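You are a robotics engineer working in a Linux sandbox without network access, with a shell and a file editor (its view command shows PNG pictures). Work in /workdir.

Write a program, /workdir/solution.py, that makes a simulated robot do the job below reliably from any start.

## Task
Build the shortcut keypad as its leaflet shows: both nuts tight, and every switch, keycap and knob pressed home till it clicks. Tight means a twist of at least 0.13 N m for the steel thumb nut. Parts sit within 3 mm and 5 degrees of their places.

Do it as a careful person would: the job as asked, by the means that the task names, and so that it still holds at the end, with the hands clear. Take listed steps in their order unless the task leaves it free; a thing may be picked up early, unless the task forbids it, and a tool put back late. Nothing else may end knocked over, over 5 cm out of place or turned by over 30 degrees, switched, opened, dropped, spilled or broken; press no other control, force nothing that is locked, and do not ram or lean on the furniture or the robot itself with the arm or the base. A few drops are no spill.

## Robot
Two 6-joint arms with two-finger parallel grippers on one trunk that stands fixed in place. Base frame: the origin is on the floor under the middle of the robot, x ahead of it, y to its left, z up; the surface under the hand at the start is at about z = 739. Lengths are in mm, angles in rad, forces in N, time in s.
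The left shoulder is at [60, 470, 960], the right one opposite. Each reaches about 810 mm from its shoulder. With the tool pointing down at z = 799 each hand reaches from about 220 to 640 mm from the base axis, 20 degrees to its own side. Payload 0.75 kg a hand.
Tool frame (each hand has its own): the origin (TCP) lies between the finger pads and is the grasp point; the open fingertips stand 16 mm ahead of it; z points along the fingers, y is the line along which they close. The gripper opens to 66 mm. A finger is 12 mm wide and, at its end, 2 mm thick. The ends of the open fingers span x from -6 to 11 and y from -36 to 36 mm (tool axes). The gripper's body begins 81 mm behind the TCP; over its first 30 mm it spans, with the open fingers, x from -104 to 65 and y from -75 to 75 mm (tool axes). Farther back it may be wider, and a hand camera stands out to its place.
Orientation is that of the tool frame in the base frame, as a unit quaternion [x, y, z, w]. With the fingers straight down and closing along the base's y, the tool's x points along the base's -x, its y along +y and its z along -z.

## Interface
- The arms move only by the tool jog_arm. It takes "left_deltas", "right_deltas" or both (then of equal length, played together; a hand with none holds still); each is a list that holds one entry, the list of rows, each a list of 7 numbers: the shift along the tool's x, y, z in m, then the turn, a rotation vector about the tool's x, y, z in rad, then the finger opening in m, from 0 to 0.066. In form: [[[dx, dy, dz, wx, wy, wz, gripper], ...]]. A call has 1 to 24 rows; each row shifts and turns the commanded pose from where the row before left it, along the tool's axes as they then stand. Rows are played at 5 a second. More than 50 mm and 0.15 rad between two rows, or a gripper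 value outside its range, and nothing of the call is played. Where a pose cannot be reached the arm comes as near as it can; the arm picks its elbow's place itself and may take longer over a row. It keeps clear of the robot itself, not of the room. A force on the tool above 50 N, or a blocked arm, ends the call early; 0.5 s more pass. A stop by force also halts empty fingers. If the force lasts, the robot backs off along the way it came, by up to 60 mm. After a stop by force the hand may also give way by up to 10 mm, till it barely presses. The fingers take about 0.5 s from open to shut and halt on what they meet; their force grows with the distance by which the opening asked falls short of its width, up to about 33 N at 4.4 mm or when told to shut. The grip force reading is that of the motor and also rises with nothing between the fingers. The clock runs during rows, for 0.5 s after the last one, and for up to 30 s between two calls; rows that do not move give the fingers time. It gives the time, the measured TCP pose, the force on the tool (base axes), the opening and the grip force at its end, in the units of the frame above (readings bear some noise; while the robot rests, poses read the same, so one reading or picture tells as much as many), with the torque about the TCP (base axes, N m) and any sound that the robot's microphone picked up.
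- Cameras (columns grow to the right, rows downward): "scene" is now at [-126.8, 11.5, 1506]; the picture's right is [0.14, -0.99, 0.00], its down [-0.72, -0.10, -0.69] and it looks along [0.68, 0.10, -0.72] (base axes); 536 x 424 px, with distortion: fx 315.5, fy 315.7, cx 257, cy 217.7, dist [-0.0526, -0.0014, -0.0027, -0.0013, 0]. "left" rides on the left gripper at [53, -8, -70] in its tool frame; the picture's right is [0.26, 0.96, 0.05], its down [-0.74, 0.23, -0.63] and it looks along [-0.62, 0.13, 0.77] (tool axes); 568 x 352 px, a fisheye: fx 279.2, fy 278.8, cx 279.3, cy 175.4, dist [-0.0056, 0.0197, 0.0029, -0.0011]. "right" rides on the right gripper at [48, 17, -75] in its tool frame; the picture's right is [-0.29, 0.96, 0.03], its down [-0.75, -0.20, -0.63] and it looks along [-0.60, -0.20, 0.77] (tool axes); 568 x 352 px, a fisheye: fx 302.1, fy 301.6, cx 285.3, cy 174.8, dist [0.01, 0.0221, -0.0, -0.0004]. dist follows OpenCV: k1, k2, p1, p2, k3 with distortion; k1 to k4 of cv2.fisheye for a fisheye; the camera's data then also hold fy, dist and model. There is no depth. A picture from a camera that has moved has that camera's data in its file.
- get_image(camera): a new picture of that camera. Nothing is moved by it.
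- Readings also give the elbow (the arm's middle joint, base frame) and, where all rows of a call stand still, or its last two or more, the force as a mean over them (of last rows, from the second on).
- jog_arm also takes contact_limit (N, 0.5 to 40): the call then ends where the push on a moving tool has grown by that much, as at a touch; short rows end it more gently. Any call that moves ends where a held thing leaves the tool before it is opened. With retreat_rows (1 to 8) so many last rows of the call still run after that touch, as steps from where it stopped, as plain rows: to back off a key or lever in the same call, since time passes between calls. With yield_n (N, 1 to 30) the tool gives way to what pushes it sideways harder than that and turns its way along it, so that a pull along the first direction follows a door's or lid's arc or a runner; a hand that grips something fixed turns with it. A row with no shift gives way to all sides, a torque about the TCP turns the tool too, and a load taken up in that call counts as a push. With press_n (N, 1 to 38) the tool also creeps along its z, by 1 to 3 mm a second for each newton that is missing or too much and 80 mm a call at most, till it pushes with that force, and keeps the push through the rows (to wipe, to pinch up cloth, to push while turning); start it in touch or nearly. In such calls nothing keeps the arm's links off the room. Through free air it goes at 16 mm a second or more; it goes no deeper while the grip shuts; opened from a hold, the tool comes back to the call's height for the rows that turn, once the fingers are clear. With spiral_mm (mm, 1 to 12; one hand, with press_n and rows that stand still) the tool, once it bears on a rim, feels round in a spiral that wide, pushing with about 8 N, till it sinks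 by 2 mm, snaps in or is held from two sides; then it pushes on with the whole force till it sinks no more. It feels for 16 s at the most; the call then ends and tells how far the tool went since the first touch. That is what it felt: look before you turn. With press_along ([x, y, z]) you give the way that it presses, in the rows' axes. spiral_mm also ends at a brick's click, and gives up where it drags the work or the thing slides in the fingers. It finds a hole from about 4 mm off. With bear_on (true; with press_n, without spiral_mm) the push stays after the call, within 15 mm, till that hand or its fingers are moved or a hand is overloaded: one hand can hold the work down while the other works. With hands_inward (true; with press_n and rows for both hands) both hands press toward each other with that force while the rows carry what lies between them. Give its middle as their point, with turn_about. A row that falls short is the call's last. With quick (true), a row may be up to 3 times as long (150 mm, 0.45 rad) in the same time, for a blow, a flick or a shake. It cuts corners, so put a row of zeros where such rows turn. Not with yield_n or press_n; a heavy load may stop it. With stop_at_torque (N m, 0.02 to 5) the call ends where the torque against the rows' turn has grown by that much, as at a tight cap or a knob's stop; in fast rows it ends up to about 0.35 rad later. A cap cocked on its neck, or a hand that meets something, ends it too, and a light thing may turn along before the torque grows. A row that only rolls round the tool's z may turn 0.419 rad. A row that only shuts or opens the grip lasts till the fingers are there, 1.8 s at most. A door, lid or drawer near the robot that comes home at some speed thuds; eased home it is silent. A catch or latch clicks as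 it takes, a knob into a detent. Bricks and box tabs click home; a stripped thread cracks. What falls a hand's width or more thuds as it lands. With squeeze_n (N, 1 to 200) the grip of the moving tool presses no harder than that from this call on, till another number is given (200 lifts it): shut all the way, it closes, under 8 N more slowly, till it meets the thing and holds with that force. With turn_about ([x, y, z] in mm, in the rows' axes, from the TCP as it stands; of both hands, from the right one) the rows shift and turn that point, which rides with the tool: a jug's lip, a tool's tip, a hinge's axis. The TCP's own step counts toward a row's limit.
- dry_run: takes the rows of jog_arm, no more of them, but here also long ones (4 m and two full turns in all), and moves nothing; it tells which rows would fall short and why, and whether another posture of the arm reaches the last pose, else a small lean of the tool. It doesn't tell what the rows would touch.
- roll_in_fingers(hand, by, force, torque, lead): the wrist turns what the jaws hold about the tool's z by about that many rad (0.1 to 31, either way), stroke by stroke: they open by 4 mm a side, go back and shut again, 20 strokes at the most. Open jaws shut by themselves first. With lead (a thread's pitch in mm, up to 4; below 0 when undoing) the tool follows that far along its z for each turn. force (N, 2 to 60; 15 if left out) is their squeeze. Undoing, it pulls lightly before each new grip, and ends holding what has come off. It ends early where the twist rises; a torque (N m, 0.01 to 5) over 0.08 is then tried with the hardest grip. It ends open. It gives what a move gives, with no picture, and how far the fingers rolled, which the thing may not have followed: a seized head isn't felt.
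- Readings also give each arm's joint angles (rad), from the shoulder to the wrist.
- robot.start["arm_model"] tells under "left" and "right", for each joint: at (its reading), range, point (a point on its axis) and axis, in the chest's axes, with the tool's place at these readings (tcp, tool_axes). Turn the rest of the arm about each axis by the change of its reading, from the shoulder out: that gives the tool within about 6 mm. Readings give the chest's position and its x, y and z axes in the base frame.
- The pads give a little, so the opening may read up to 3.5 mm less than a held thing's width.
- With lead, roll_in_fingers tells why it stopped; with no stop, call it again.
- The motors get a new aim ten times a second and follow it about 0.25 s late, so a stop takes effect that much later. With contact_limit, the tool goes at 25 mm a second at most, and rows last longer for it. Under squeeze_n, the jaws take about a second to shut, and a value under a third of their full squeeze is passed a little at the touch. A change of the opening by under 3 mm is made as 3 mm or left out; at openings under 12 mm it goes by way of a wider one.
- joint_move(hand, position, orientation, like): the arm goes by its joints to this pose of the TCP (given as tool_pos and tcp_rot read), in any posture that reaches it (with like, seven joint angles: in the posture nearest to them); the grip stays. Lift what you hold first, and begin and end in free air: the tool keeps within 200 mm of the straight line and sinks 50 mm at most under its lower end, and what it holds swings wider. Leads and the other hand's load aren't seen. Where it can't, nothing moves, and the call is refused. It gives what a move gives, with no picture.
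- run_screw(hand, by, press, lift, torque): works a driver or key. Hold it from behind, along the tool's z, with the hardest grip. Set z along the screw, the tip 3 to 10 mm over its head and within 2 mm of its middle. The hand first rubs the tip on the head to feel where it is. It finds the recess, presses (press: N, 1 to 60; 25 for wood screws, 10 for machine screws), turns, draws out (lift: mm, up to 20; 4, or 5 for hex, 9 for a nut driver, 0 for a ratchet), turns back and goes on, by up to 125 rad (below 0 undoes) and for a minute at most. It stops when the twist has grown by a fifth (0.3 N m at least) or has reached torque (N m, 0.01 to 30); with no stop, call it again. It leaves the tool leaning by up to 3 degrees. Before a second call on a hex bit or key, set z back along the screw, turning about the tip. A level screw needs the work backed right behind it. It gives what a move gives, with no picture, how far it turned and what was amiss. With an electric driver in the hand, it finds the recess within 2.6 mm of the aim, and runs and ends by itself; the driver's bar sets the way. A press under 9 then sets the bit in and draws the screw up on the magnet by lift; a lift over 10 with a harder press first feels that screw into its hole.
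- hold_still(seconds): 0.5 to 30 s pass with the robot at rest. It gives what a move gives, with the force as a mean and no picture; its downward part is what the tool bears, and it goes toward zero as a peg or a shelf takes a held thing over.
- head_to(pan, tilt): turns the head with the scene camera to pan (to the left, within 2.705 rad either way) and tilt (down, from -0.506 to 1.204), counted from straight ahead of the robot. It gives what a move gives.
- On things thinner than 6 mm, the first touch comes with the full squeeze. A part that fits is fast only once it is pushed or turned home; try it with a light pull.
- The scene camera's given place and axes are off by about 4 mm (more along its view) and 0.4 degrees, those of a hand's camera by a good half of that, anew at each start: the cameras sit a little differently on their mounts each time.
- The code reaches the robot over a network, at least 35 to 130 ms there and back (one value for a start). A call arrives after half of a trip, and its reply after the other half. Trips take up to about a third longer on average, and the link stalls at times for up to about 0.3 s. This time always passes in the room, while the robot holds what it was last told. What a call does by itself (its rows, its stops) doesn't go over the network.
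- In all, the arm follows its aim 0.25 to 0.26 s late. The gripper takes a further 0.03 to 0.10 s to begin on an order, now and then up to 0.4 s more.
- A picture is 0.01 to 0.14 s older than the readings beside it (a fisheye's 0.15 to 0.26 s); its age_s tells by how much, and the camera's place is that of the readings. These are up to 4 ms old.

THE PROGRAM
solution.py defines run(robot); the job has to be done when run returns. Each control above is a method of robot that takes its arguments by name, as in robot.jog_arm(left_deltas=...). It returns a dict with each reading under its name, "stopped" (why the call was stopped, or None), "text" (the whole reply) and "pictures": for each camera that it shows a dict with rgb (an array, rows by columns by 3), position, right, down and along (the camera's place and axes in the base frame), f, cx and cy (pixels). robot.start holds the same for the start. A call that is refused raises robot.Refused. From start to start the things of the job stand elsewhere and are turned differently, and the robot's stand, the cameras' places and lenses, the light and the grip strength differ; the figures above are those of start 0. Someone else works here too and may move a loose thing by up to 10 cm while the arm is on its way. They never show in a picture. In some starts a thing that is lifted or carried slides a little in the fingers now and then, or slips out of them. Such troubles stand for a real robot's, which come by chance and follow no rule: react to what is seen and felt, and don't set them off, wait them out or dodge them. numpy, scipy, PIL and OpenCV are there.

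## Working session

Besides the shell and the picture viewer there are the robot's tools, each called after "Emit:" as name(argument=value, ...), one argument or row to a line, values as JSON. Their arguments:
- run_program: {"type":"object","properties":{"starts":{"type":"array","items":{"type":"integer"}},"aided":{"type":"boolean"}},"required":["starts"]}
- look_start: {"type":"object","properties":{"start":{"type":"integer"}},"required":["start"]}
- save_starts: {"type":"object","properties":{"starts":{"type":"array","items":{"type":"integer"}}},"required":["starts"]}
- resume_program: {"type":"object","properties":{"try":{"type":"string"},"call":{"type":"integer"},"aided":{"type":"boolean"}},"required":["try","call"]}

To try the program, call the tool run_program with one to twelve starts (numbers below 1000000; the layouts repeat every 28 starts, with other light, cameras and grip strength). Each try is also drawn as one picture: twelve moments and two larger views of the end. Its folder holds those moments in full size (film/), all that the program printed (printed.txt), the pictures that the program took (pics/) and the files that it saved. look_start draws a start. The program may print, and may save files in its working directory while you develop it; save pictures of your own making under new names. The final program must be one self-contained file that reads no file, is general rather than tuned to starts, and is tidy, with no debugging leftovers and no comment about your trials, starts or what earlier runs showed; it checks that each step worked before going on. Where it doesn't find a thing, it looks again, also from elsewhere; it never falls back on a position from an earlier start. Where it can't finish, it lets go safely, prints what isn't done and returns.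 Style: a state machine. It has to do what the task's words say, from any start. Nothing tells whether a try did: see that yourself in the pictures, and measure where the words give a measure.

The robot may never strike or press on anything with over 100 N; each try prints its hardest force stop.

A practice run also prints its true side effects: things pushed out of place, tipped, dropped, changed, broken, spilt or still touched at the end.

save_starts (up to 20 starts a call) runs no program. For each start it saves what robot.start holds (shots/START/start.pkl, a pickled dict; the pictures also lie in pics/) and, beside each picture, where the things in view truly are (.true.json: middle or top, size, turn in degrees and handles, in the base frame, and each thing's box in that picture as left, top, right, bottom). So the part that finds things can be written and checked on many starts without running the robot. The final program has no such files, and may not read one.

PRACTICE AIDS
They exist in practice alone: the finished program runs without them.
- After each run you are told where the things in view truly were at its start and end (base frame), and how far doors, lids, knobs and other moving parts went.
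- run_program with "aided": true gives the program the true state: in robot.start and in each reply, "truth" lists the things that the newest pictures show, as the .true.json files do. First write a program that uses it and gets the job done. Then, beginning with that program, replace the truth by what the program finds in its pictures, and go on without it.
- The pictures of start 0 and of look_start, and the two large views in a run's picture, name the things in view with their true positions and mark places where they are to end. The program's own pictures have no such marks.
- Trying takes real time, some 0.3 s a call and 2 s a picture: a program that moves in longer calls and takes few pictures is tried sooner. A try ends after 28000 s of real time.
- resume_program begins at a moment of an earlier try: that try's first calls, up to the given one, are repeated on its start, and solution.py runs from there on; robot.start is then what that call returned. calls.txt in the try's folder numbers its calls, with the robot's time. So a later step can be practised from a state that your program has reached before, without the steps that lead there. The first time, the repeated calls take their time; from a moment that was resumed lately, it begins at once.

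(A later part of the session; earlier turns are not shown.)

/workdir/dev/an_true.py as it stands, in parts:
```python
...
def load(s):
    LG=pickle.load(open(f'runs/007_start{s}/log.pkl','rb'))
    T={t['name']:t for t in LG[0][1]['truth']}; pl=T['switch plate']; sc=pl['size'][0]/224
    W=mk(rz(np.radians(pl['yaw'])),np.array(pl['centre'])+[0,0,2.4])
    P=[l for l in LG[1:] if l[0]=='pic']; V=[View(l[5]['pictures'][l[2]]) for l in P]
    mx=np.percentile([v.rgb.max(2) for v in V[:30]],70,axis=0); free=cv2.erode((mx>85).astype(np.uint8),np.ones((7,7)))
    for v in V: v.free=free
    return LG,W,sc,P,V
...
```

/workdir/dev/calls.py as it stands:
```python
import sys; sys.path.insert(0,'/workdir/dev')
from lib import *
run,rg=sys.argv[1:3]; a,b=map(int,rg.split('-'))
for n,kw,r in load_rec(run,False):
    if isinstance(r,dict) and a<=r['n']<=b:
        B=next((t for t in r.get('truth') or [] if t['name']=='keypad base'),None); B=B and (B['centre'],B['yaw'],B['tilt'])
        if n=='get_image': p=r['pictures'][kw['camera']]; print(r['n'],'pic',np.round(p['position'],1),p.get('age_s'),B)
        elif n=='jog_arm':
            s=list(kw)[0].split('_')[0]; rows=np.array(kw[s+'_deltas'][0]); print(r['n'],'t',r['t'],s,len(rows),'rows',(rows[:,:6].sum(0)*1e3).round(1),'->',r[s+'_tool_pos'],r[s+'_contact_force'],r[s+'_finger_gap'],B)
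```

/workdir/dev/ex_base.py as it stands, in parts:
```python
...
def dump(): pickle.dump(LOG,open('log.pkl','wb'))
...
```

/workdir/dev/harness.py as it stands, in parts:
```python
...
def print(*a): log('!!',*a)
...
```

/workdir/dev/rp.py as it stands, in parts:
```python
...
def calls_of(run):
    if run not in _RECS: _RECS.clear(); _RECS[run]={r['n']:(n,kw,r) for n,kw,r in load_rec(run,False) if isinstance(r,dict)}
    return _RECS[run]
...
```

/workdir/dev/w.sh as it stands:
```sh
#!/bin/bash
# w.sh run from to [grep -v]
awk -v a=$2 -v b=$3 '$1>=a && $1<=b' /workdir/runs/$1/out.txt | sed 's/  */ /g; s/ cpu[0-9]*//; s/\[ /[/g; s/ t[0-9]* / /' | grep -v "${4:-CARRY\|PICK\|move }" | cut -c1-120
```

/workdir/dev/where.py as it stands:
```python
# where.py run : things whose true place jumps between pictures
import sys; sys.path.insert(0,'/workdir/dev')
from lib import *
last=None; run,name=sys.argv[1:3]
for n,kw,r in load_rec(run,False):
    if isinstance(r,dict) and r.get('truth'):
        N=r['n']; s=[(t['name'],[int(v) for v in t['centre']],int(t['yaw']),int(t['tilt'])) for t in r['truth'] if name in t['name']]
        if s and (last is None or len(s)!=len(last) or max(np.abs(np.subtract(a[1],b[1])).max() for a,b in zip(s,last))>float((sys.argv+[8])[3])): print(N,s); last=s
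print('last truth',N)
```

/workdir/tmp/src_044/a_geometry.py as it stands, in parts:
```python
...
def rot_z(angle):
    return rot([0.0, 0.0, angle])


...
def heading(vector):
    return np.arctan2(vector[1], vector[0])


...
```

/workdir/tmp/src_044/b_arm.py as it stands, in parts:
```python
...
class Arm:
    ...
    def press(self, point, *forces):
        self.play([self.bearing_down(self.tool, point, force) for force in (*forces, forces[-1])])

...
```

```bash
cd /workdir && cat > tmp/t.py <<'EOF'
exec(open('/workdir/dev/rp.py').read())
import re
rows=[]
for d in sorted(glob.glob('/workdir/runs/044*')):
    run=d.split('/')[-1]; L=open(d+'/out.txt').read().split('\n'); C=calls_of(run)
    for i,l in enumerate(L):
        w=l.split()
        if len(w)>2 and w[2] in('PRESS','PUSH_HOME'):
            seq=[]
            for x in L[i+1:]:
                v=x.split()
                if len(v)>2 and v[2].isupper(): break
                if len(v)>2 and v[2]=='press':
                    n=int(v[0]); side='left' if 'left_deltas' in C[n][1] else 'right'; r=C[n][2]
                    p=np.array(r[side+'_tool_pos'])-[60,470*(1 if side=='left' else -1),0]; R=rot_z(-heading(p))
                    z=R@Rotation.from_quat(r[side+'_tcp_rot']).as_matrix()[:,2]
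                    seq.append((float(v[3]),*(R@r[side+'_contact_force']),*(R@p),n))
            if seq: rows.append((run,w[2],w[3]+w[4],side,z,np.array(seq)))
pickle.dump(rows,open('tmp/press.pkl','wb'))
for run,st,nm,side,z,q in rows:
    if run[-2:] in('30',) or run[-2:]=='28' and nm[0]=='k':
        builtins.print(run[-2:],st[:2],nm[:2]+nm[-1],side[0],'r%d'%q[0,4],z[:2].round(1),' '.join('%d:%d,%d,%d'%tuple(a[:4]) for a in q[:-1]),'dr%.1f dz%.1f'%(q[-2,4]-q[0,4],q[-2,6]-q[0,6]) if len(q)>1 else q[:,:4].round())
EOF
python3 tmp/t.py
```

```text
28 PR ke1 l r513 [0.1 0.2] 8:10,0,14 14:14,0,16 20:8,0,17 dr-2.5 dz-0.8
28 PR ke2 l r527 [-0.  0.] 8:6,0,9 dr0.0 dz0.0
28 PR ke3 r r595 [0.2 0.1] 8:11,0,13 14:0,0,15 20:21,0,21 26:25,0,27 dr-2.3 dz-0.8
28 PR ke4 r r564 [0.1 0.1] 8:13,-1,13 14:7,0,15 20:18,0,20 26:25,0,25 dr-2.2 dz-1.4
28 PR ke5 l r576 [ 0.3 -0.3] 8:11,2,11 14:20,1,15 20:14,0,20 dr-2.0 dz-0.7
28 PR ke6 r r530 [0.  0.1] 8:6,0,11 14:15,0,17 dr-0.5 dz-0.9
28 PR kn1 l r546 [-0. -0.] 8:11,0,6 14:8,0,15 20:8,0,20 26:10,0,26 dr-0.5 dz-1.4
28 PR kn2 r r555 [-0.  0.] 8:-1,0,12 14:5,0,19 20:12,0,25 26:11,1,25 dr-0.2 dz-2.4
30 PR sw1 l r566 [ 0. -0.] 8:-10,0,10 14:14,0,18 20:17,0,22 26:9,-1,26 dr-0.1 dz-1.3
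30 PU sw1 l r570 [ 0.1 -0. ] 8:7,1,12 14:13,0,17 20:12,0,21 26:17,0,22 dr-1.3 dz-1.4
30 PR sw2 l r577 [ 0.4 -0.4] 8:12,1,11 14:17,1,14 20:21,1,18 26:17,0,23 dr-0.6 dz-1.0
30 PU sw2 l r586 [ 0.1 -0. ] 8:14,0,12 14:20,0,15 20:23,0,20 26:16,0,24 30:31,0,30 dr-0.6 dz-0.3
30 PU sw2 l r584 [ 0.1 -0. ] 8:16,0,13 14:8,1,15 20:15,1,18 26:19,0,22 dr-1.3 dz-0.9
30 PR sw3 l r595 [0.3 0.3] 8:12,-2,12 14:5,0,14 20:10,0,17 26:27,-2,22 dr-0.8 dz-0.8
30 PU sw3 l r598 [ 0.2 -0. ] 8:-2,0,10 14:10,0,15 20:25,0,20 26:18,0,23 30:33,0,30 dr-1.7 dz0.0
30 PU sw3 l r598 [ 0.2 -0. ] 8:1,0,12 14:4,0,17 20:24,0,20 26:21,0,24 30:21,0,25 dr-3.0 dz-1.9
30 PR sw4 l r609 [ 0.2 -0.2] 8:-3,-1,10 14:20,2,15 20:20,0,18 26:18,0,18 dr-0.8 dz-1.3
30 PU sw4 l r613 [ 0.3 -0. ] 8:4,0,11 14:6,0,16 dr-3.2 dz-2.3
30 PR sw5 l r625 [ 0.3 -0.2] 8:18,1,11 14:25,0,14 20:16,0,16 26:22,0,20 dr-1.4 dz-0.6
30 PU sw5 l r625 [ 0.4 -0. ]  [[ 8.  5.  1. 11.]]
30 PR sw6 l r640 [ 0.4 -0.3] 8:3,0,10 14:17,1,12 20:27,2,17 26:6,-1,21 dr-1.6 dz-0.6
30 PU sw6 l r644 [ 0.3 -0. ] 8:-2,0,11 14:4,0,15 20:0,0,21 dr-11.3 dz-9.0
30 PR sw7 r r564 [0.1 0.1] 8:8,0,11 14:13,0,16 20:6,0,20 26:9,0,24 dr-0.7 dz-0.6
30 PU sw7 r r563 [ 0.1 -0. ] 8:12,-1,15 14:12,0,17 20:9,0,19 dr-1.1 dz-1.1
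30 PR ke1 r r664 [0.4 0.3] 8:-11,0,14 14:-2,2,15 20:19,0,17 26:11,0,20 dr-3.7 dz-1.8
30 PU ke1 r r667 [ 0.3 -0. ] 8:4,0,11 14:15,0,17 20:13,-1,22 26:3,3,22 30:31,0,25 34:32,1,30 dr-43.0 dz-38.8
30 PU ke1 r r667 [0.4 0. ] 8:3,0,12 14:-5,0,19 dr-6.7 dz-3.8
30 PU ke1 r r666 [ 0.5 -0. ] 8:9,0,13 14:3,-1,15 dr-8.2 dz-5.2
30 PR ke2 l r578 [ 0. -0.] 8:3,0,11 14:11,0,15 20:1,0,18 26:21,0,20 dr-3.2 dz-5.8
30 PU ke2 l r581 [ 0.1 -0. ] 8:7,0,13 14:17,0,17 20:18,0,20 26:15,-1,24 dr-0.8 dz-0.8
30 PR ke3 l r595 [0.2 0.2] 8:18,0,12 14:0,0,12 20:24,-1,17 26:18,-1,20 dr-5.4 dz-6.1
30 PU ke3 l r593 [ 0.2 -0. ] 8:4,0,11 14:6,0,16 20:10,0,20 26:8,0,26 30:30,-1,30 34:17,-1,29 dr-10.2 dz-3.8
30 PR ke4 l r607 [0.3 0.2] 8:0,0,11 14:11,0,14 20:22,-1,18 dr-0.3 dz-0.7
30 PR ke5 r r599 [0.2 0.2] 8:0,0,8 14:13,0,12 20:21,-1,16 26:14,0,16 dr-6.2 dz-8.4
30 PU ke5 r r598 [ 0.2 -0. ] 8:13,0,12 14:17,0,16 dr-0.5 dz0.0
30 PR ke6 r r579 [0. 0.] 8:-7,0,7 14:0,0,13 20:20,0,18 26:7,0,19 dr-2.5 dz-5.5
30 PU ke6 r r581 [ 0.1 -0. ] 8:10,0,11 14:14,0,16 dr-3.8 dz-2.5
30 PR ke7 r r561 [-0.  0.] 8:10,0,10 14:8,0,16 20:1,0,16 26:7,0,19 dr-2.1 dz-6.0
30 PU ke7 r r566 [ 0.1 -0. ] 8:0,1,11 14:5,0,15 20:8,0,17 26:10,0,22 dr-1.2 dz-1.0
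30 PR kn1 l r607 [0.1 0. ] 8:-3,0,7 14:6,0,13 20:15,0,16 26:32,0,26 dr-10.0 dz-15.3
30 PU kn1 l r607 [ 0.3 -0. ]  [[ 1.  8.  1. 11.]]
30 PR kn2 r r606 [0.4 0.1] 8:10,0,6 dr0.0 dz0.0
```

```bash
cd /workdir && cat > tmp/t.py <<'EOF'
exec(open('/workdir/dev/rp.py').read())
rows=pickle.load(open('tmp/press.pkl','rb'))
for run,st,nm,side,z,q in rows:
    if st=='PUSH_HOME' and len(q)>1 and abs(q[-2,4]-q[0,4])>5:
        C=calls_of(run); builtins.print(run,nm,side)
        for n in range(int(q[0,7])-1,int(q[-1,7])+1):
            r=C[n][2]; p=np.array(r[side+'_tool_pos'])-[60,470*(1 if side=='left' else -1),0]; R=rot_z(-heading(p))
            b=[t for t in r['truth'] if 'keypad base' in t['name']]
            builtins.print('  ',n,(R@p)[[0,2]].round(1),(R@r[side+'_contact_force']).round(),np.array(r[side+'_joint angles'])[[1,3,5]].tolist(),b and b[0]['centre'][:2])
EOF
python3 tmp/t.py
```

```text
044_start30 switch6 left
   1207 [646.4 784.2] [-1. -0.  9.] [1.0, 0.929, 0.798] [474.0, 2.0]
   1208 [645.  784.4] [-3. -0. 11.] [1.0, 0.927, 0.808] [474.0, 2.0]
   1209 [642.1 782.3] [ 4.  0. 15.] [1.0, 0.93, 0.819] [474.0, 2.0]
   1210 [633.6 775.4] [-1.  0. 21.] [1.0, 0.944, 0.84] [474.0, 2.0]
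   1211 [633.  775.8] [-12.  -0.   7.] [0.998, 0.944, 0.846] [474.0, 2.0]
044_start30 keycap1 right
   1415 [669.1 784.7] [-8.  0. 10.] [1.007, 0.963, 0.604] [474.0, 2.0]
   1416 [667.3 783.5] [ 4. -1. 11.] [1.007, 0.965, 0.613] [474.0, 2.0]
   1417 [664.6 782.8] [15.  0. 17.] [1.005, 0.967, 0.628] [474.0, 2.0]
   1418 [654.8 774.1] [13. -1. 22.] [1.007, 0.977, 0.663] [474.0, 2.0]
   1419 [631.1 743.8] [ 4.  3. 22.] [1.031, 1.0, 0.728] [474.0, 2.0]
   1420 [628.  744.6] [32.  1. 26.] [1.028, 1.002, 0.745] [474.0, 2.0]
   1421 [624.3 744.7] [32.  1. 31.] [1.025, 1.004, 0.766] [474.0, 2.0]
   1422 [620.7 744.6] [37.  1. 33.] [1.021, 1.007, 0.785] [474.0, 2.0]
044_start30 keycap1 right
   1440 [669.4 784.7] [-10.   1.   8.] [1.011, 0.958, 0.609] [475.0, 1.0]
   1441 [667.1 783.2] [ 3. -0. 12.] [1.009, 0.958, 0.623] [475.0, 1.0]
   1442 [660.4 779.4] [-6. -1. 20.] [1.007, 0.962, 0.656] [475.0, 1.0]
   1443 [650.3 768.1] [12. -0. 19.] [1.016, 0.969, 0.695] [475.0, 2.0]
044_start30 keycap1 right
   1460 [669.2 784.6] [2. 1. 7.] [1.011, 0.956, 0.614] [475.0, 1.0]
   1461 [666.6 783.4] [ 9. -1. 13.] [1.009, 0.956, 0.628] [475.0, 1.0]
   1462 [658.4 778.2] [ 3. -2. 16.] [1.009, 0.962, 0.668] [475.0, 1.0]
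   1463 [657.4 777.5] [ 7. -0.  7.] [1.007, 0.963, 0.668] [475.0, 1.0]
044_start30 keycap3 left
   1579 [594.6 788.8] [-8.  1. 12.] [0.916, 1.033, 0.983] [473.0, 5.0]
   1580 [593.1 788.4] [ 4. -0. 12.] [0.916, 1.033, 0.99] [473.0, 5.0]
   1581 [591.3 787.5] [ 6. -0. 16.] [0.916, 1.038, 0.991] [473.0, 5.0]
   1582 [590.5 787.2] [11. -0. 20.] [0.915, 1.04, 0.997] [473.0, 5.0]
   1583 [589.2 787.4] [ 8.  0. 26.] [0.911, 1.045, 0.995] [472.0, 6.0]
   1584 [588.3 787.6] [31. -2. 30.] [0.909, 1.051, 0.995] [472.0, 6.0]
   1585 [583.  784.6] [17. -1. 30.] [0.908, 1.059, 1.007] [473.0, 6.0]
   1586 [582.6 785.7] [8. 0. 7.] [0.906, 1.061, 1.009] [473.0, 6.0]
```

```bash
cd /workdir && dev/w.sh 044_start39 150 215 xx; dev/w.sh 044_start28 255 300 xx;  python3 dev/calls.py 044_start39 170-181 | cut -c1-200
```

```text
156 unsettled [-1.18 1.45 -1.46 0. ]
157 gap 3.0
158 move right [559. -203. 798.] miss [3. 2.4 3.5]
161 gap 11.1
169 MAKE_ROOM circuit board
169 keypad [545. -76.] -> [545. -76.]
169 FIND circuit board
171 PLAN right direct lean 0.21 at [345. -242. 755.] hind 0.00
171 PICK circuit board
178 gap 9.7
179 CARRY circuit board
181 !! circuit board: the keypad is not where it was
181 RECOVER circuit board
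184 SET_DOWN circuit board
191 unsettled [-0.24 0.42 0.67 -0. ]
193 RECOVER circuit board
199 MAKE_ROOM circuit board
199 keypad [545. -75.] -> [545. -75.]
199 FIND circuit board
201 PLAN right direct lean 0.21 at [346. -242. 756.] hind 0.00
201 PICK circuit board
210 gap 9.7
211 CARRY circuit board
212 move right [483. -120. 813.] miss [3.4 3.6 3. ]
213 !! circuit board: the keypad is not where it was
213 RECOVER circuit board
258 inspect knob 0.73 tip3.1 [488.7 228. -3.9] col1 0.25
258 MAKE_ROOM circuit board
258 keypad [582. 105.] -> [492. 15.]
258 SLIDE circuit board
265 unsettled [-0.74 -0.05 -1.2 -0. ]
266 gap 5.1
271 fit keypad s0.12 v0.76 m5.1 [-2.5 -20.6 0. -0.1 0. -3.3]
271 fit keypad s0.17 v0.70 m4.7 [-11.5 -23.9 -0.1 -0. 0. -0.9]
273 !! circuit board: the keypad did not come along
273 RECOVER circuit board
279 MAKE_ROOM circuit board
279 keypad [500. 29.] -> [510. -1.]
279 FIND thumb nut 2
283 inspect thumb nut 0.73 tip0.0 [400.7 97.8 -1.5] col1 0.17
283 PLAN left via [382. 80.] lean -0.00 at [401. 97. 756.] hind 0.00
283 PICK thumb nut 2
287 fit part s0.48 v1.00 m1.0 [-0.1 -0.1 1.3 0. 0. -0. ]
290 gap 13.8
291 SET_DOWN thumb nut 2
298 unsettled [-0.19 -0.65 0.92 0. ]
170 t 305.3 right 9 rows [191.3   8.6  -6.1  12.  267.3 -32.4] -> [346.1, -184.5, 901.0] [9.3, 8.1, -0.6] 65.9 ([549.0, -73.0, 748.0], 98.0, 0)
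171 pic [ 302.3 -205.3  980.1] 0.204 ([549.0, -73.0, 748.0], 98.0, 0)
172 t 308.7 right 13 rows [  31.2  -54.6  116.8   39.6 -257.   681. ] -> [350.0, -234.5, 798.2] [0.4, 1.6, 4.9] 24.0 ([549.0, -73.0, 748.0], 98.0, 0)
173 pic [ 281.8 -224.9  860.6] 0.202 ([549.0, -73.0, 748.0], 98.0, 0)
174 t 310.5 right 5 rows [ 7.2  0.5 22.  -2.5  1.5 -4.2] -> [347.8, -233.6, 775.7] [1.8, 1.9, 4.0] 24.0 ([549.0, -73.0, 748.0], 98.0, 0)
175 pic [ 280.1 -224.4  837.8] 0.207 ([549.0, -73.0, 748.0], 98.0, 0)
176 t 312.4 right 6 rows [-0.1  1.2 20.2 -7.7 -6.6  6.3] -> [347.8, -234.9, 752.6] [-5.0, -4.3, 4.1] 24.0 ([549.0, -73.0, 748.0], 98.0, 0)
177 pic [ 280.4 -225.8  815. ] 0.189 ([549.0, -73.0, 748.0], 98.0, 0)
178 t 313.6 right 1 rows [0. 0. 0. 0. 0. 0.] -> [348.0, -234.9, 752.5] [-4.9, -3.4, 5.8] 9.7 ([549.0, -73.0, 748.0], 98.0, 0)
179 t 315.2 right 5 rows [-10.7   4.3 -34.4 -14.3 -15.8   0.6] -> [346.3, -236.2, 775.4] [-1.2, -1.4, -7.4] 9.7 ([549.0, -73.0, 748.0], 98.0, 0)
180 t 318.4 right 13 rows [-137.9  113.6   15.2    7.8   20.2  -94.1] -> [484.9, -115.2, 806.5] [-5.3, -4.8, 2.1] 9.7 ([549.0, -73.0, 748.0], 98.0, 0)
181 pic [ 416.8 -111.1  869. ] 0.219 ([549.0, -73.0, 748.0], 98.0, 0)
```

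```bash
cd /workdir && cat dev/show.py; python3 dev/show.py 044_start39 2 1.0 181 213
```

```text
# usage: show.py run cols scale [crop x,y,r] n1 n2 ... | a-b  : pictures by call number with fits drawn
import sys; sys.path.insert(0,'/workdir/dev')
from lib import *
run,cols,k=sys.argv[1],int(sys.argv[2]),float(sys.argv[3]); args=sys.argv[4:]; crop=None; plain='plain' in args; args=[a for a in args if a!='plain']
if ',' in args[0]: crop=list(map(float,args.pop(0).split(',')))
want=set()
for a in args: want|=set(range(int(a.split('-')[0]),int(a.split('-')[-1])+1))
P={};F={}
for name,kw,r in load_rec(run,False):
    if name=='get_image' and r['n'] in want: P[r['n']]=(kw['camera'],cv2.imdecode(r['pictures'][kw['camera']]['png'],1))
    if name=='fit' and kw['n'] in want and not plain: F.setdefault(kw['n'],[]).append((kw,r))
ims=[]
for n,(cam,rgb) in sorted(P.items()):
    dots=[]
    for kw,(u,h) in F.get(n,[]): dots+=[(u[h>0.4],(0,255,0)),(u[h<=0.4],(255,0,0))]
    if cam=='scene': rgb=cv2.resize(rgb,(568,449))[50:402][::-1,::-1]; dots=[]
    c,r=((284,176),(284,176)) if crop is None else ((568-crop[0],352-crop[1]),(crop[2],crop[-1]))
    ims.append(zoom(rgb,c,r,k,text=f'{n} {cam} '+' '.join('%s %.2f'%(kw['name'],kw['s']) for kw,_ in F.get(n,[])),dots=dots))
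save('m.png',grid(ims,cols)); print(sorted(P))
[181, 213]
```

View /workdir/tmp/m.png

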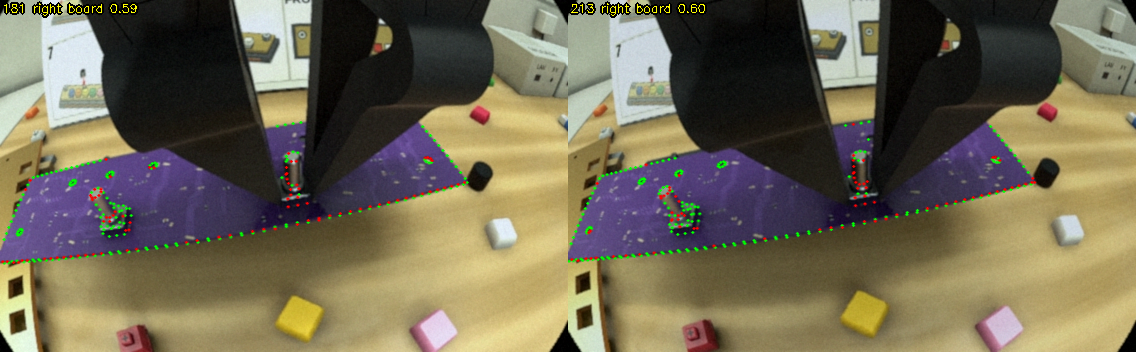

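```bash
cd /workdir && dev/w.sh 044_start33 165 206 xx; python3 dev/show.py 044_start33 3 0.8 177 184-193; python3 dev/where.py 044_start33 'circuit' | tail -5
```

```text
167 MAKE_ROOM circuit board
167 keypad [461. 25.] -> [461. 5.]
167 FIND circuit board
170 PLAN right direct lean -0.30 at [348. -59. 758.] hind 0.00
170 PICK circuit board
177 gap 9.7
178 CARRY circuit board
180 >> stopped in row 11 (right hand): the held thing left the tool; the commanded pose is now the measured one
180 !! circuit board: the right arm was stopped: stopped in row 11 (right hand): the held thing left the tool; the comma
180 RECOVER circuit board
184 move right [426. -20. 826.] miss [-0.6 -0.5 -5.4]
187 MAKE_ROOM circuit board
187 keypad [460. 25.] -> [460. 25.]
187 FIND circuit board
189 fit board s0.41 v0.95 m4.3 [-13.7 33.1 -23.9 -2.1 1.2 0.6]
189 fit board s0.42 v0.95 m4.1 [-13.6 33.2 -24.2 -2. 1.2 0.6]
189 fit board s0.42 v0.95 m2.2 [-13.5 33.9 -25.6 -1.4 0.6 0.3]
191 fit board s0.42 v0.97 m2.1 [9.4 32.2 -22.8 -2.4 0.6 0.4]
191 fit board s0.42 v0.97 m2.1 [9.3 32.2 -22.8 -2.3 0.5 0.3]
191 fit board s0.42 v1.00 m2.3 [-5.3 36.9 -32.4 1.5 1.1 0.7]
193 fit board s0.43 v0.76 m1.9 [-16. 41.5 -25.3 -1.6 1.3 0.4]
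193 fit board s0.43 v0.76 m1.9 [-15.9 41.5 -25.3 -1.6 1.3 0.4]
193 fit board s0.43 v0.76 m1.7 [-15.5 41.7 -25.8 -1.3 1.4 0.4]
193 !! circuit board: a big part is not to be found
193 RECOVER circuit board
199 MAKE_ROOM circuit board
199 keypad [460. 25.] -> [460. 25.]
199 FIND circuit board
201 fit board s0.43 v0.95 m1.8 [-10.5 35.8 -29.6 0.2 1.2 0.7]
201 fit board s0.43 v0.95 m1.8 [-10.5 35.8 -29.6 0.2 1.2 0.7]
201 fit board s0.41 v0.98 m2.7 [-0.5 41.9 -42.5 5.6 3.7 1.8]
203 fit board s0.42 v1.00 m1.8 [5.4 36.6 -32.8 1.6 0.4 0.3]
203 fit board s0.43 v1.00 m1.8 [5.5 36.6 -32.9 1.6 0.5 0.4]
203 fit board s0.43 v1.00 m1.7 [5.4 36.7 -32.9 1.7 0.5 0.4]
205 fit board s0.42 v0.74 m1.5 [-13.8 42.3 -28.1 0.5 1.7 0.5]
205 fit board s0.42 v0.74 m1.5 [-13.9 42.3 -28. 0.4 1.7 0.5]
205 fit board s0.42 v0.75 m1.4 [-13.6 42.4 -28.5 0.7 1.6 0.5]
205 !! circuit board: a big part is not to be found
205 RECOVER circuit board
[187, 189, 191, 193]
0 [('keypad circuit board', [366, -99, 751], 100, 0)]
178 [('keypad circuit board', [366, -101, 774], 99, 0)]
179 [('keypad circuit board', [353, -27, 805], -31, 16)]
180 [('keypad circuit board', [389, 20, 763], -84, 16)]
last truth 247
```

View /workdir/tmp/m.png

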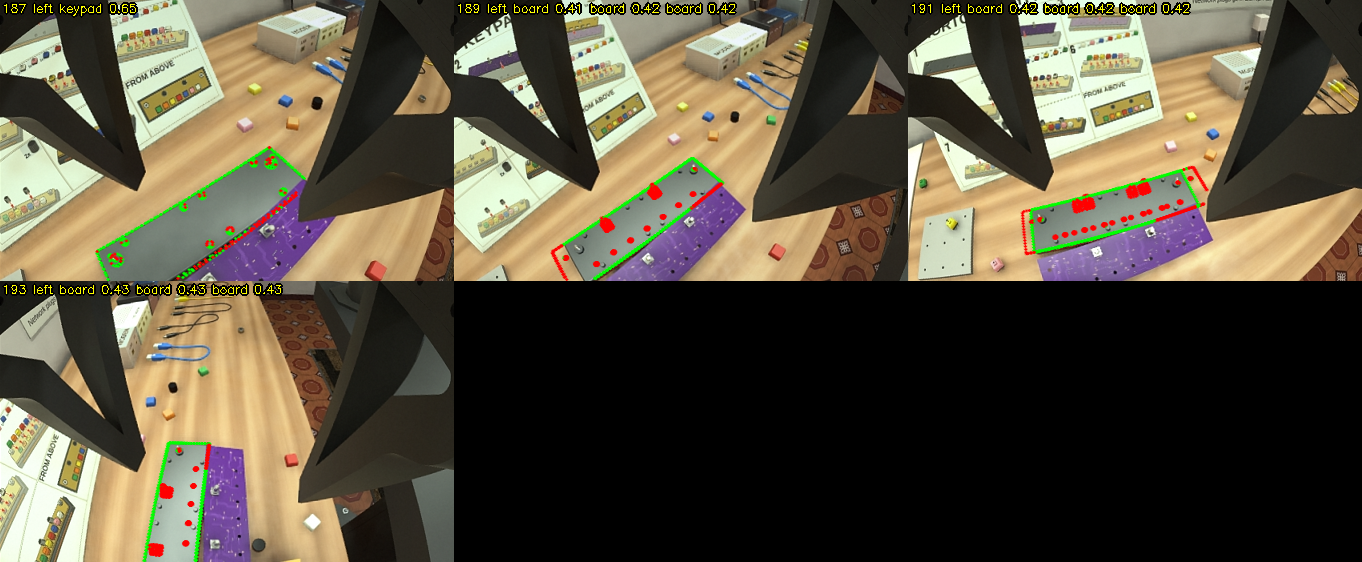

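```bash
cd /workdir && python3 dev/calls.py 044_start33 178-181 | cut -c1-150; dev/w.sh 044_start30 380 680 | grep -v "fit\|twist" | head -40; cat dev/zm.py; python3 dev/zm.py 044_start30 530,-259,734 45 10 400-500
```

```text
178 t 306.0 right 5 rows [  9.3  -2.8 -44.8  14.2 -24.8   4.2] -> [344.2, -66.4, 782.2] [0.1, 0.2, -6.1] 9.7 ([456.0, 24.0, 755.0], -90.0, 0)
179 t 310.8 right 21 rows [ -32.5   -2.7  -41.5 -305.1 -151.  2242.5] -> [396.4, -40.4, 826.5] [8.6, 10.6, -4.2] 9.7 ([456.0, 24.0, 755.0], -90.0, 0)
180 t 314.0 right 13 rows [ -10.5   21.8   35.7  -35.9  160.9 1063.9] -> [423.9, -24.0, 819.3] [-3.5, -2.9, -0.7] 0.0 ([456.0, 24.0, 755.0], -90.0, 0)
181 t 314.8 left 1 rows [0. 0. 0. 0. 0. 0.] -> [319.9, 439.3, 899.6] [-1.7, 0.6, 0.5] 66.0 ([456.0, 24.0, 755.0], -90.0, 0)
380 inspect thumb nut 0.80 tip0.0 [365.2 -46.1 -2.3] col1 0.19
380 FIND thumb nut 1
384 inspect thumb nut 0.80 tip0.0 [365.2 -46.1 -2.7] col1 0.14
384 PLAN right via [366. -45.] lean -0.00 at [366. -45. 748.] hind 0.00
397 gap 14.0
398 SET_DOWN thumb nut 1
409 inspect thumb nut 0.81 tip0.0 [364.7 -48. -1.9] col1 0.11
409 FIND thumb nut 1
413 inspect thumb nut 0.79 tip0.0 [364.7 -47.9 -2.1] col1 0.13
413 PLAN right via [366. -45.] lean -0.00 at [365. -47. 749.] hind 0.00
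423 gap 14.2
424 SET_DOWN thumb nut 1
435 inspect thumb nut 0.79 tip0.0 [365.6 -46.2 -3.1] col1 0.15
435 FIND thumb nut 1
439 inspect thumb nut 0.78 tip0.0 [365.7 -45.6 -3.5] col1 0.13
439 PLAN right via [366. -45.] lean -0.00 at [366. -45. 748.] hind 0.00
447 gap 14.2
448 SET_DOWN thumb nut 1
460 inspect thumb nut 0.82 tip0.0 [366.4 -45.4 -2.2] col1 0.13
460 FIND thumb nut 1
464 inspect thumb nut 0.79 tip0.0 [366.1 -45.4 -2.6] col1 0.15
464 PLAN right via [366. -45.] lean -0.00 at [367. -44. 748.] hind 0.00
471 gap 14.2
472 SET_DOWN thumb nut 1
484 inspect thumb nut 0.80 tip0.0 [366.5 -46.9 -3.7] col1 0.16
484 FIND thumb nut 1
488 inspect thumb nut 0.80 tip0.0 [366.5 -47.1 -2.4] col1 0.15
488 PLAN right via [366. -45.] lean -0.00 at [367. -46. 749.] hind 0.00
495 gap 14.0
496 SET_DOWN thumb nut 1
508 inspect thumb nut 0.80 tip0.0 [366.2 -46.2 -3.6] col1 0.16
508 FIND thumb nut 1
512 inspect thumb nut 0.80 tip0.0 [366.1 -46.4 -2.5] col1 0.19
512 PLAN right via [366. -45.] lean -0.00 at [367. -45. 748.] hind 0.00
521 gap 14.0
522 SET_DOWN thumb nut 1
529 unsettled [0.83 0.22 0.91 -0. ]
535 inspect thumb nut 0.80 tip0.0 [365.1 -46.7 -3.3] col1 0.22
535 FIND thumb nut 1
539 inspect thumb nut 0.78 tip0.0 [365. -46.9 -3.7] col1 0.18
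# zm.py run name mm cols calls... : zoom on the true place of a thing
exec(open('/workdir/dev/rp.py').read())
run,name,mm,cols=sys.argv[1],sys.argv[2],float(sys.argv[3]),int(sys.argv[4]); C=calls_of(run); ims=[]
want=[n for a in sys.argv[5:] for n in range(int(a.split('-')[0]),int(a.split('-')[-1])+1) if n in C and C[n][0]=='get_image']
S=sorted((int(f.split('state_')[1].split('_')[0]) for f in glob.glob(f'/workdir/runs/{run}/dbg/state_*')))
for n in want:
    j=replay(run,max(s for s in S if s<=max(n,S[1])))
    if ',' in name: p=np.array(list(map(float,name.split(','))))
    else: p=np.array(min(((abs(k-n+0.5),t['centre']) for k in C for t in C[k][2].get('truth') or [] if name in t['name']))[1])
    v=view_at(j,n); q=apply(inverse(v.camera),p); z=unit(q); up=v.camera[:3,:3].T@UP; x=unit(np.cross(z,up)); 
    im,_=v.flatten(pose(np.stack([x,np.cross(z,x),z],1),q),(110,110),mm/220); im=np.ascontiguousarray((255*(im/255)**0.7).clip(0,255).astype(np.uint8))
    cv2.putText(im,str(n),(2,12),0,0.45,(255,255,0)); ims.append(im)
save('m.png',grid(ims,cols))
```

View /workdir/tmp/m.png

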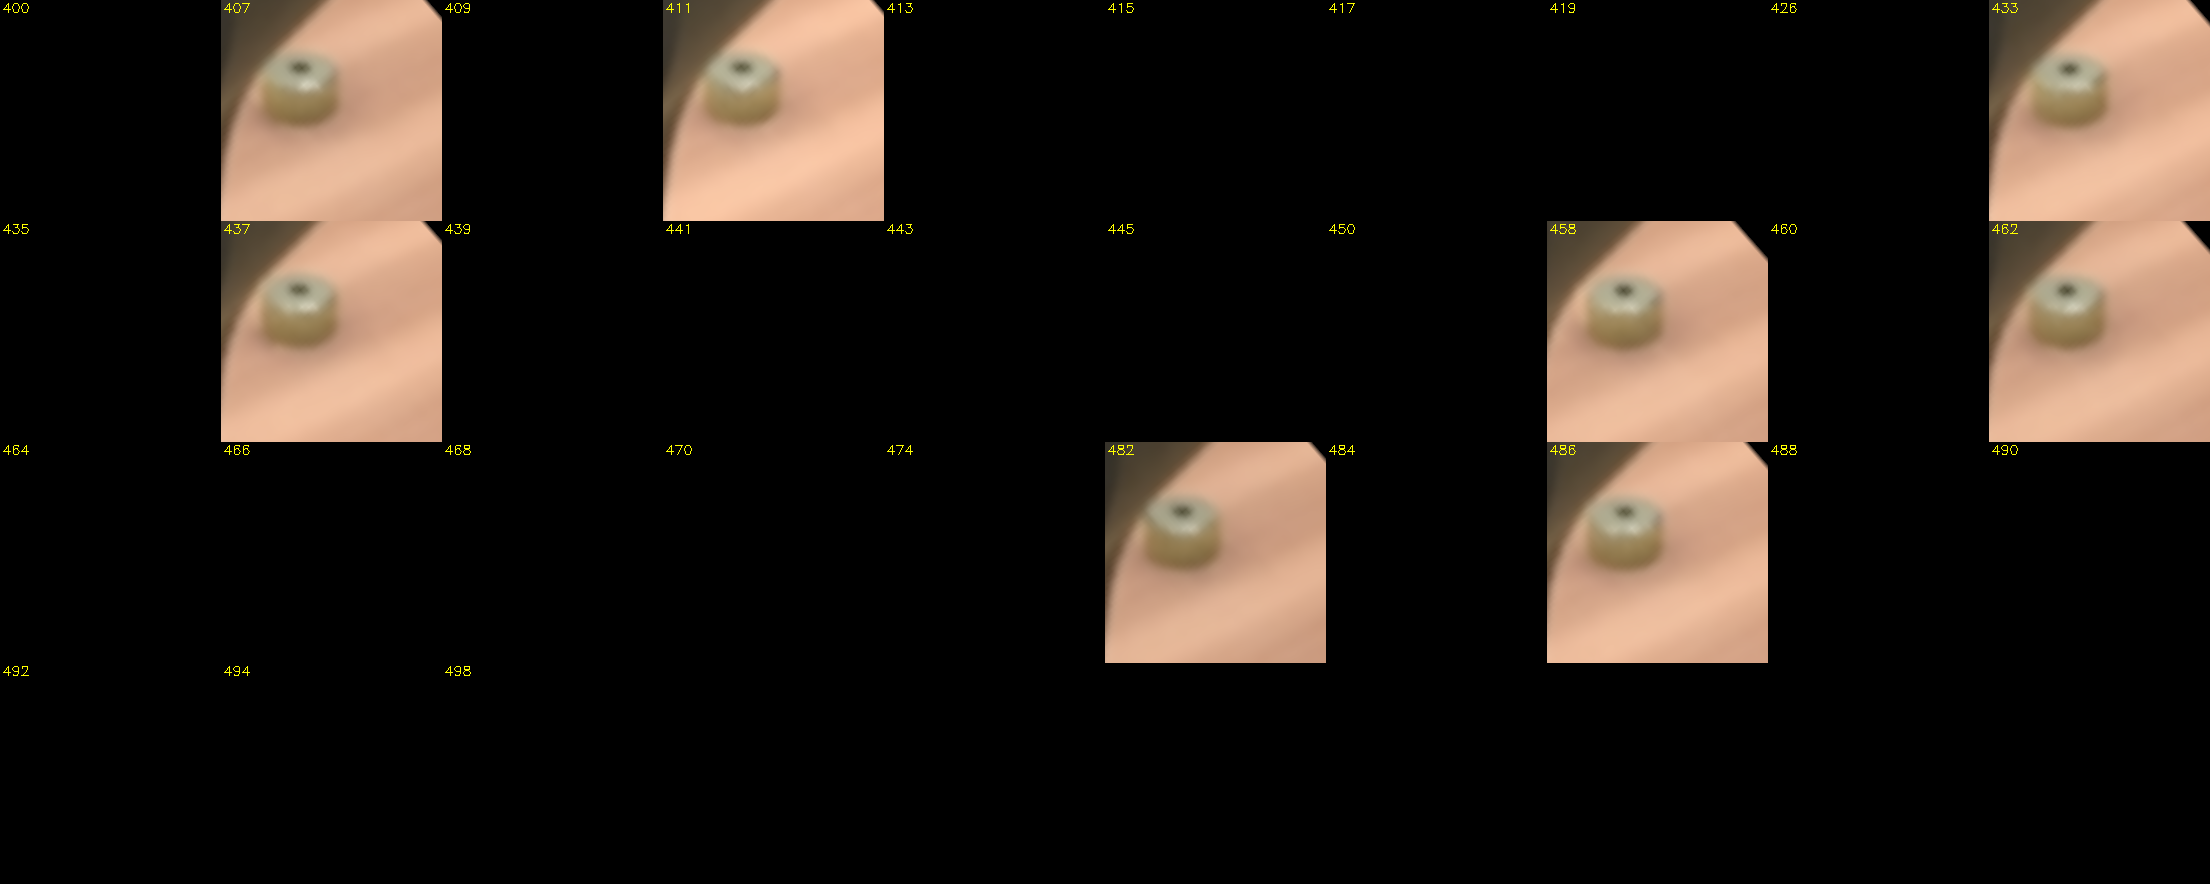

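```bash
cd /workdir && dev/w.sh 044_start28 1415 1600 xx | grep -v "fit\|FIND\|PICK" | head -50;  python3 dev/where.py 044_start28 'white keycap' | tail -8; echo; dev/w.sh 044_start40 405 470 xx | grep -v "FIND\|PICK\|ROOM"; python3 dev/where.py 044_start40 'modem' | tail -3
```

```text
1416 at [0.3 0.4 32. 0.9 0.9 0.4] | blue keyc 369 -39 z32 yaw-97 tilt3
1416 PRESS keycap 6
1417 press 8 [0. 0.4 31.4 0.9 0.8 0.4] [4.3, 5.1, 11.5]
1418 >> heard: snap
1418 press 14 [-0.5 0.6 30.4 1. 0.8 0.3] [8.6, 12.3, 17.9]
1419 press 1.0 [-0.4 0.6 30.4 0.9 0.7 0.3] [4.5, 7.2, 8.9]
1421 CHECK keycap 6
1421 sits [2.6 -1.8 28.1 1.7 -1.8 -179.6] | blue keyc 369 -39 z31 yaw-97 tilt0
1425 inspect keycap 0.51 tip0.0 [713.5 -219.7 -0.3] col7 0.71
1425 PLAN right via [406. -230.] lean 0.70 at [707. -222. 757.] hind 0.03
1426 move right [707. -222. 802.] miss [-0.3 -0.5 -15.8]
1428 move right [707. -222. 779.] miss [-6.2 -11.8 -26.9]
1430 move right [708. -222. 778.] miss [-4.3 -14.6 -25.4]
1432 move right [708. -222. 778.] miss [-1.8 -18.6 -20.7]
1434 move right [708. -222. 778.] miss [0.5 -20.6 -18.1]
1435 unsettled [0.35 -18.75 -15.82 -0.04]
1436 move right [708. -222. 757.] miss [-0.4 -26.6 -34.4]
1437 !! keycap 7: the hand does not get down to it
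1437 RECOVER keycap 7
1441 move right [707. -194. 823.] miss [8.3 5.1 29. ]
1442 move right [320. -440. 900.] miss [9.7 0.8 2.4]
1446 move right [673. -216. 825.] miss [6. 11.7 26.9]
1448 >> stopped in row 7 (right hand): the force on the tool passed its limit at 51 N (the readings are from after the s
1448 !! keycap 7: the right arm was stopped: stopped in row 7 (right hand): the force on the tool passed its limit at 51
1448 RECOVER keycap 7
1452 move right [659. -247. 825.] miss [-3.7 -0.7 -7.7]
1453 move right [320. -440. 900.] miss [-3.3 4.1 0.4]
1460 inspect thumb nut 0.40 tip1.6 [710. -217.6 0.2] col1 0.83
1464 inspect thumb nut 0.35 tip1.6 [739.1 -388.5 -1.4] col1 0.98
1468 inspect thumb nut 0.26 tip1.6 [742.8 -450.6 2.5] col1 1.21
1468 SURVEY keycap 7
1522 parts 2 of 49 missing ['keycap 7'] worst 0.00 scale 0.961
1522 SURVEY keycap 7
1575 parts 3 of 60 missing [] worst 0.31 scale 0.961
1580 inspect keycap 0.48 tip0.0 [713.1 -219.9 0.2] col7 0.76
1580 PLAN right direct lean 0.70 at [706. -222. 757.] hind 0.00
1581 move right [706. -222. 802.] miss [-2.2 -0.9 -15.8]
1583 move right [706. -222. 779.] miss [-7.1 -11.5 -26.9]
1585 move right [707. -223. 779.] miss [-4. -16.5 -23.2]
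1587 move right [707. -223. 779.] miss [-2.2 -18.6 -20.6]
1589 move right [707. -223. 779.] miss [1. -19.8 -18.8]
1590 unsettled [0.32 -17.75 -16.36 -0.03]
1591 move right [707. -223. 757.] miss [-0.9 -24.7 -35.9]
1592 !! keycap 7: the hand does not get down to it
1592 RECOVER keycap 7
1596 move right [706. -195. 823.] miss [9.4 4.5 28.2]
1597 move right [320. -440. 900.] miss [7.7 0.6 3.7]
1599 !! SKIP keycap 7
6 [('white keycap', [707, -217, 744], 17, 0)]
last truth 1771

407 inspect thumb nut 0.80 tip0.0 [653.7 -304.6 2.1] col1 0.22
407 PLAN right via [499. -171.] lean 0.40 at [649. -302. 753.] hind 0.03
412 move right [649. -302. 754.] miss [-1.9 -6.5 -6.4]
417 move right [649. -302. 754.] miss [1.4 -6.6 -0.6]
420 move right [649. -302. 754.] miss [0.4 -7.3 -1.5]
423 move right [649. -302. 754.] miss [2. -6.5 -0.5]
424 unsettled [1.26 -4.75 -2.43 0. ]
424 !! thumb nut 2: the hand does not get down to it
424 RECOVER thumb nut 2
428 move right [648. -295. 819.] miss [-0.1 4.6 3.4]
431 keypad [423. 4.] -> [423. 4.]
436 inspect thumb nut 0.78 tip0.0 [654.3 -305. 2.4] col1 0.26
436 PLAN right via [499. -171.] lean -0.40 at [648. -302. 751.] hind 0.10
438 move right [648. -302. 796.] miss [-0.7 4. 1.7]
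443 move right [647. -302. 751.] miss [-2.6 -6.8 -8.8]
444 !! thumb nut 2: the hand does not get down to it
444 RECOVER thumb nut 2
452 keypad [423. 4.] -> [423. 4.]
457 inspect thumb nut 0.79 tip0.0 [654.1 -304.9 2.3] col1 0.26
457 PLAN right via [499. -171.] lean 0.30 at [651. -305. 753.] hind 0.25
460 move right [650. -305. 776.] miss [-1.4 -5.7 -4.4]
464 move right [650. -305. 776.] miss [1.5 -7.1 -2.3]
465 unsettled [2.05 -5.52 -2.52 -0. ]
466 move right [650. -305. 754.] miss [-1.2 -12.2 -9.8]
467 !! thumb nut 2: the hand does not get down to it
467 RECOVER thumb nut 2
last truth 1437
```

```bash
cd /workdir && python3 dev/show.py 044_start28 2 0.9 1425 1429 plain && cp tmp/m.png tmp/a.png && python3 dev/show.py 044_start40 2 0.9 407 413 plain && cp tmp/m.png tmp/b.png && cat dev/stack.py && python3 -c "
import cv2,numpy as np
cv2.imwrite('tmp/m.png',np.vstack([cv2.imread('tmp/a.png'),cv2.imread('tmp/b.png')]))"
```

```text
[1425, 1429]
[407, 413]
import cv2,numpy as np,sys
I=[cv2.imread('/workdir/tmp/'+f) for f in sys.argv[1:]]; w=max(a.shape[1] for a in I)
cv2.imwrite('/workdir/tmp/m.png',np.vstack([np.pad(x,((0,0),(0,w-x.shape[1]),(0,0))) for x in I]))
```

View /workdir/tmp/m.png

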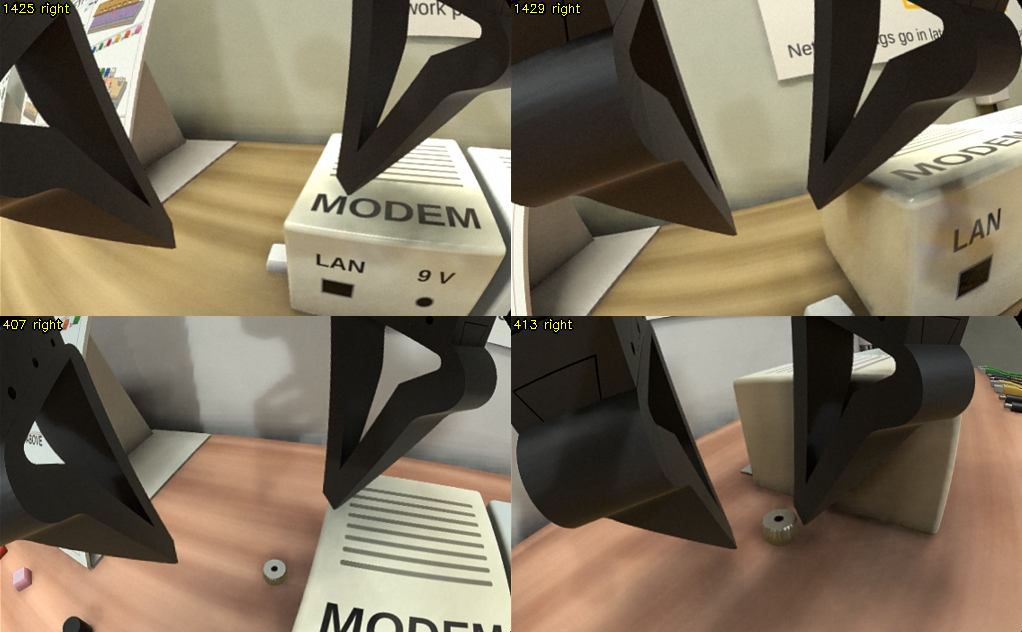

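```bash
cd /workdir && cat > tmp/t.py <<'EOF'
import json,glob,numpy as np,collections
names=collections.Counter()
def things(s):
    T={}
    for f in glob.glob(f'/workdir/shots/{s}/pics/*.true.json'):
        t=json.load(open(f)); t=t if isinstance(t,list) else t.get('things',t)
        for x in t: T[(x['name'],tuple(x.get('centre',())))]=x
    return list(T.values())
for s in range(28):
    for t in things(s): names[t['name']]+=1
print(names)
print([t for t in things(0) if 'leaflet' in t['name'] or 'modem' in t['name']])
EOF
python3 tmp/t.py; python3 - <<'EOF'
import cv2,numpy as np,glob
ims=[]
for s in (0,12,23,11,5,7):
    im=cv2.imread(glob.glob(f'/workdir/shots/{s}/pics/*scene.png')[0]); ims.append(cv2.resize(im[90:300,200:536],None,fx=1.5,fy=1.5,interpolation=cv2.INTER_CUBIC))
cv2.imwrite('/workdir/tmp/m.png',np.vstack([np.hstack(ims[:3]),np.hstack(ims[3:])]))
EOF
```

```text
Counter({'steel thumb nut': 55, 'keypad base': 28, 'keypad circuit board': 28, 'switch plate': 28, 'yellow key switch': 28, 'green key switch': 28, 'blue key switch': 28, 'white key switch': 28, 'yellow keycap': 28, 'orange keycap': 27, 'pink key switch': 26, 'orange key switch': 26, 'red key switch': 26, 'green keycap': 23, 'red keycap': 16, 'pink keycap': 13, 'blue keycap': 12})
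[]
```

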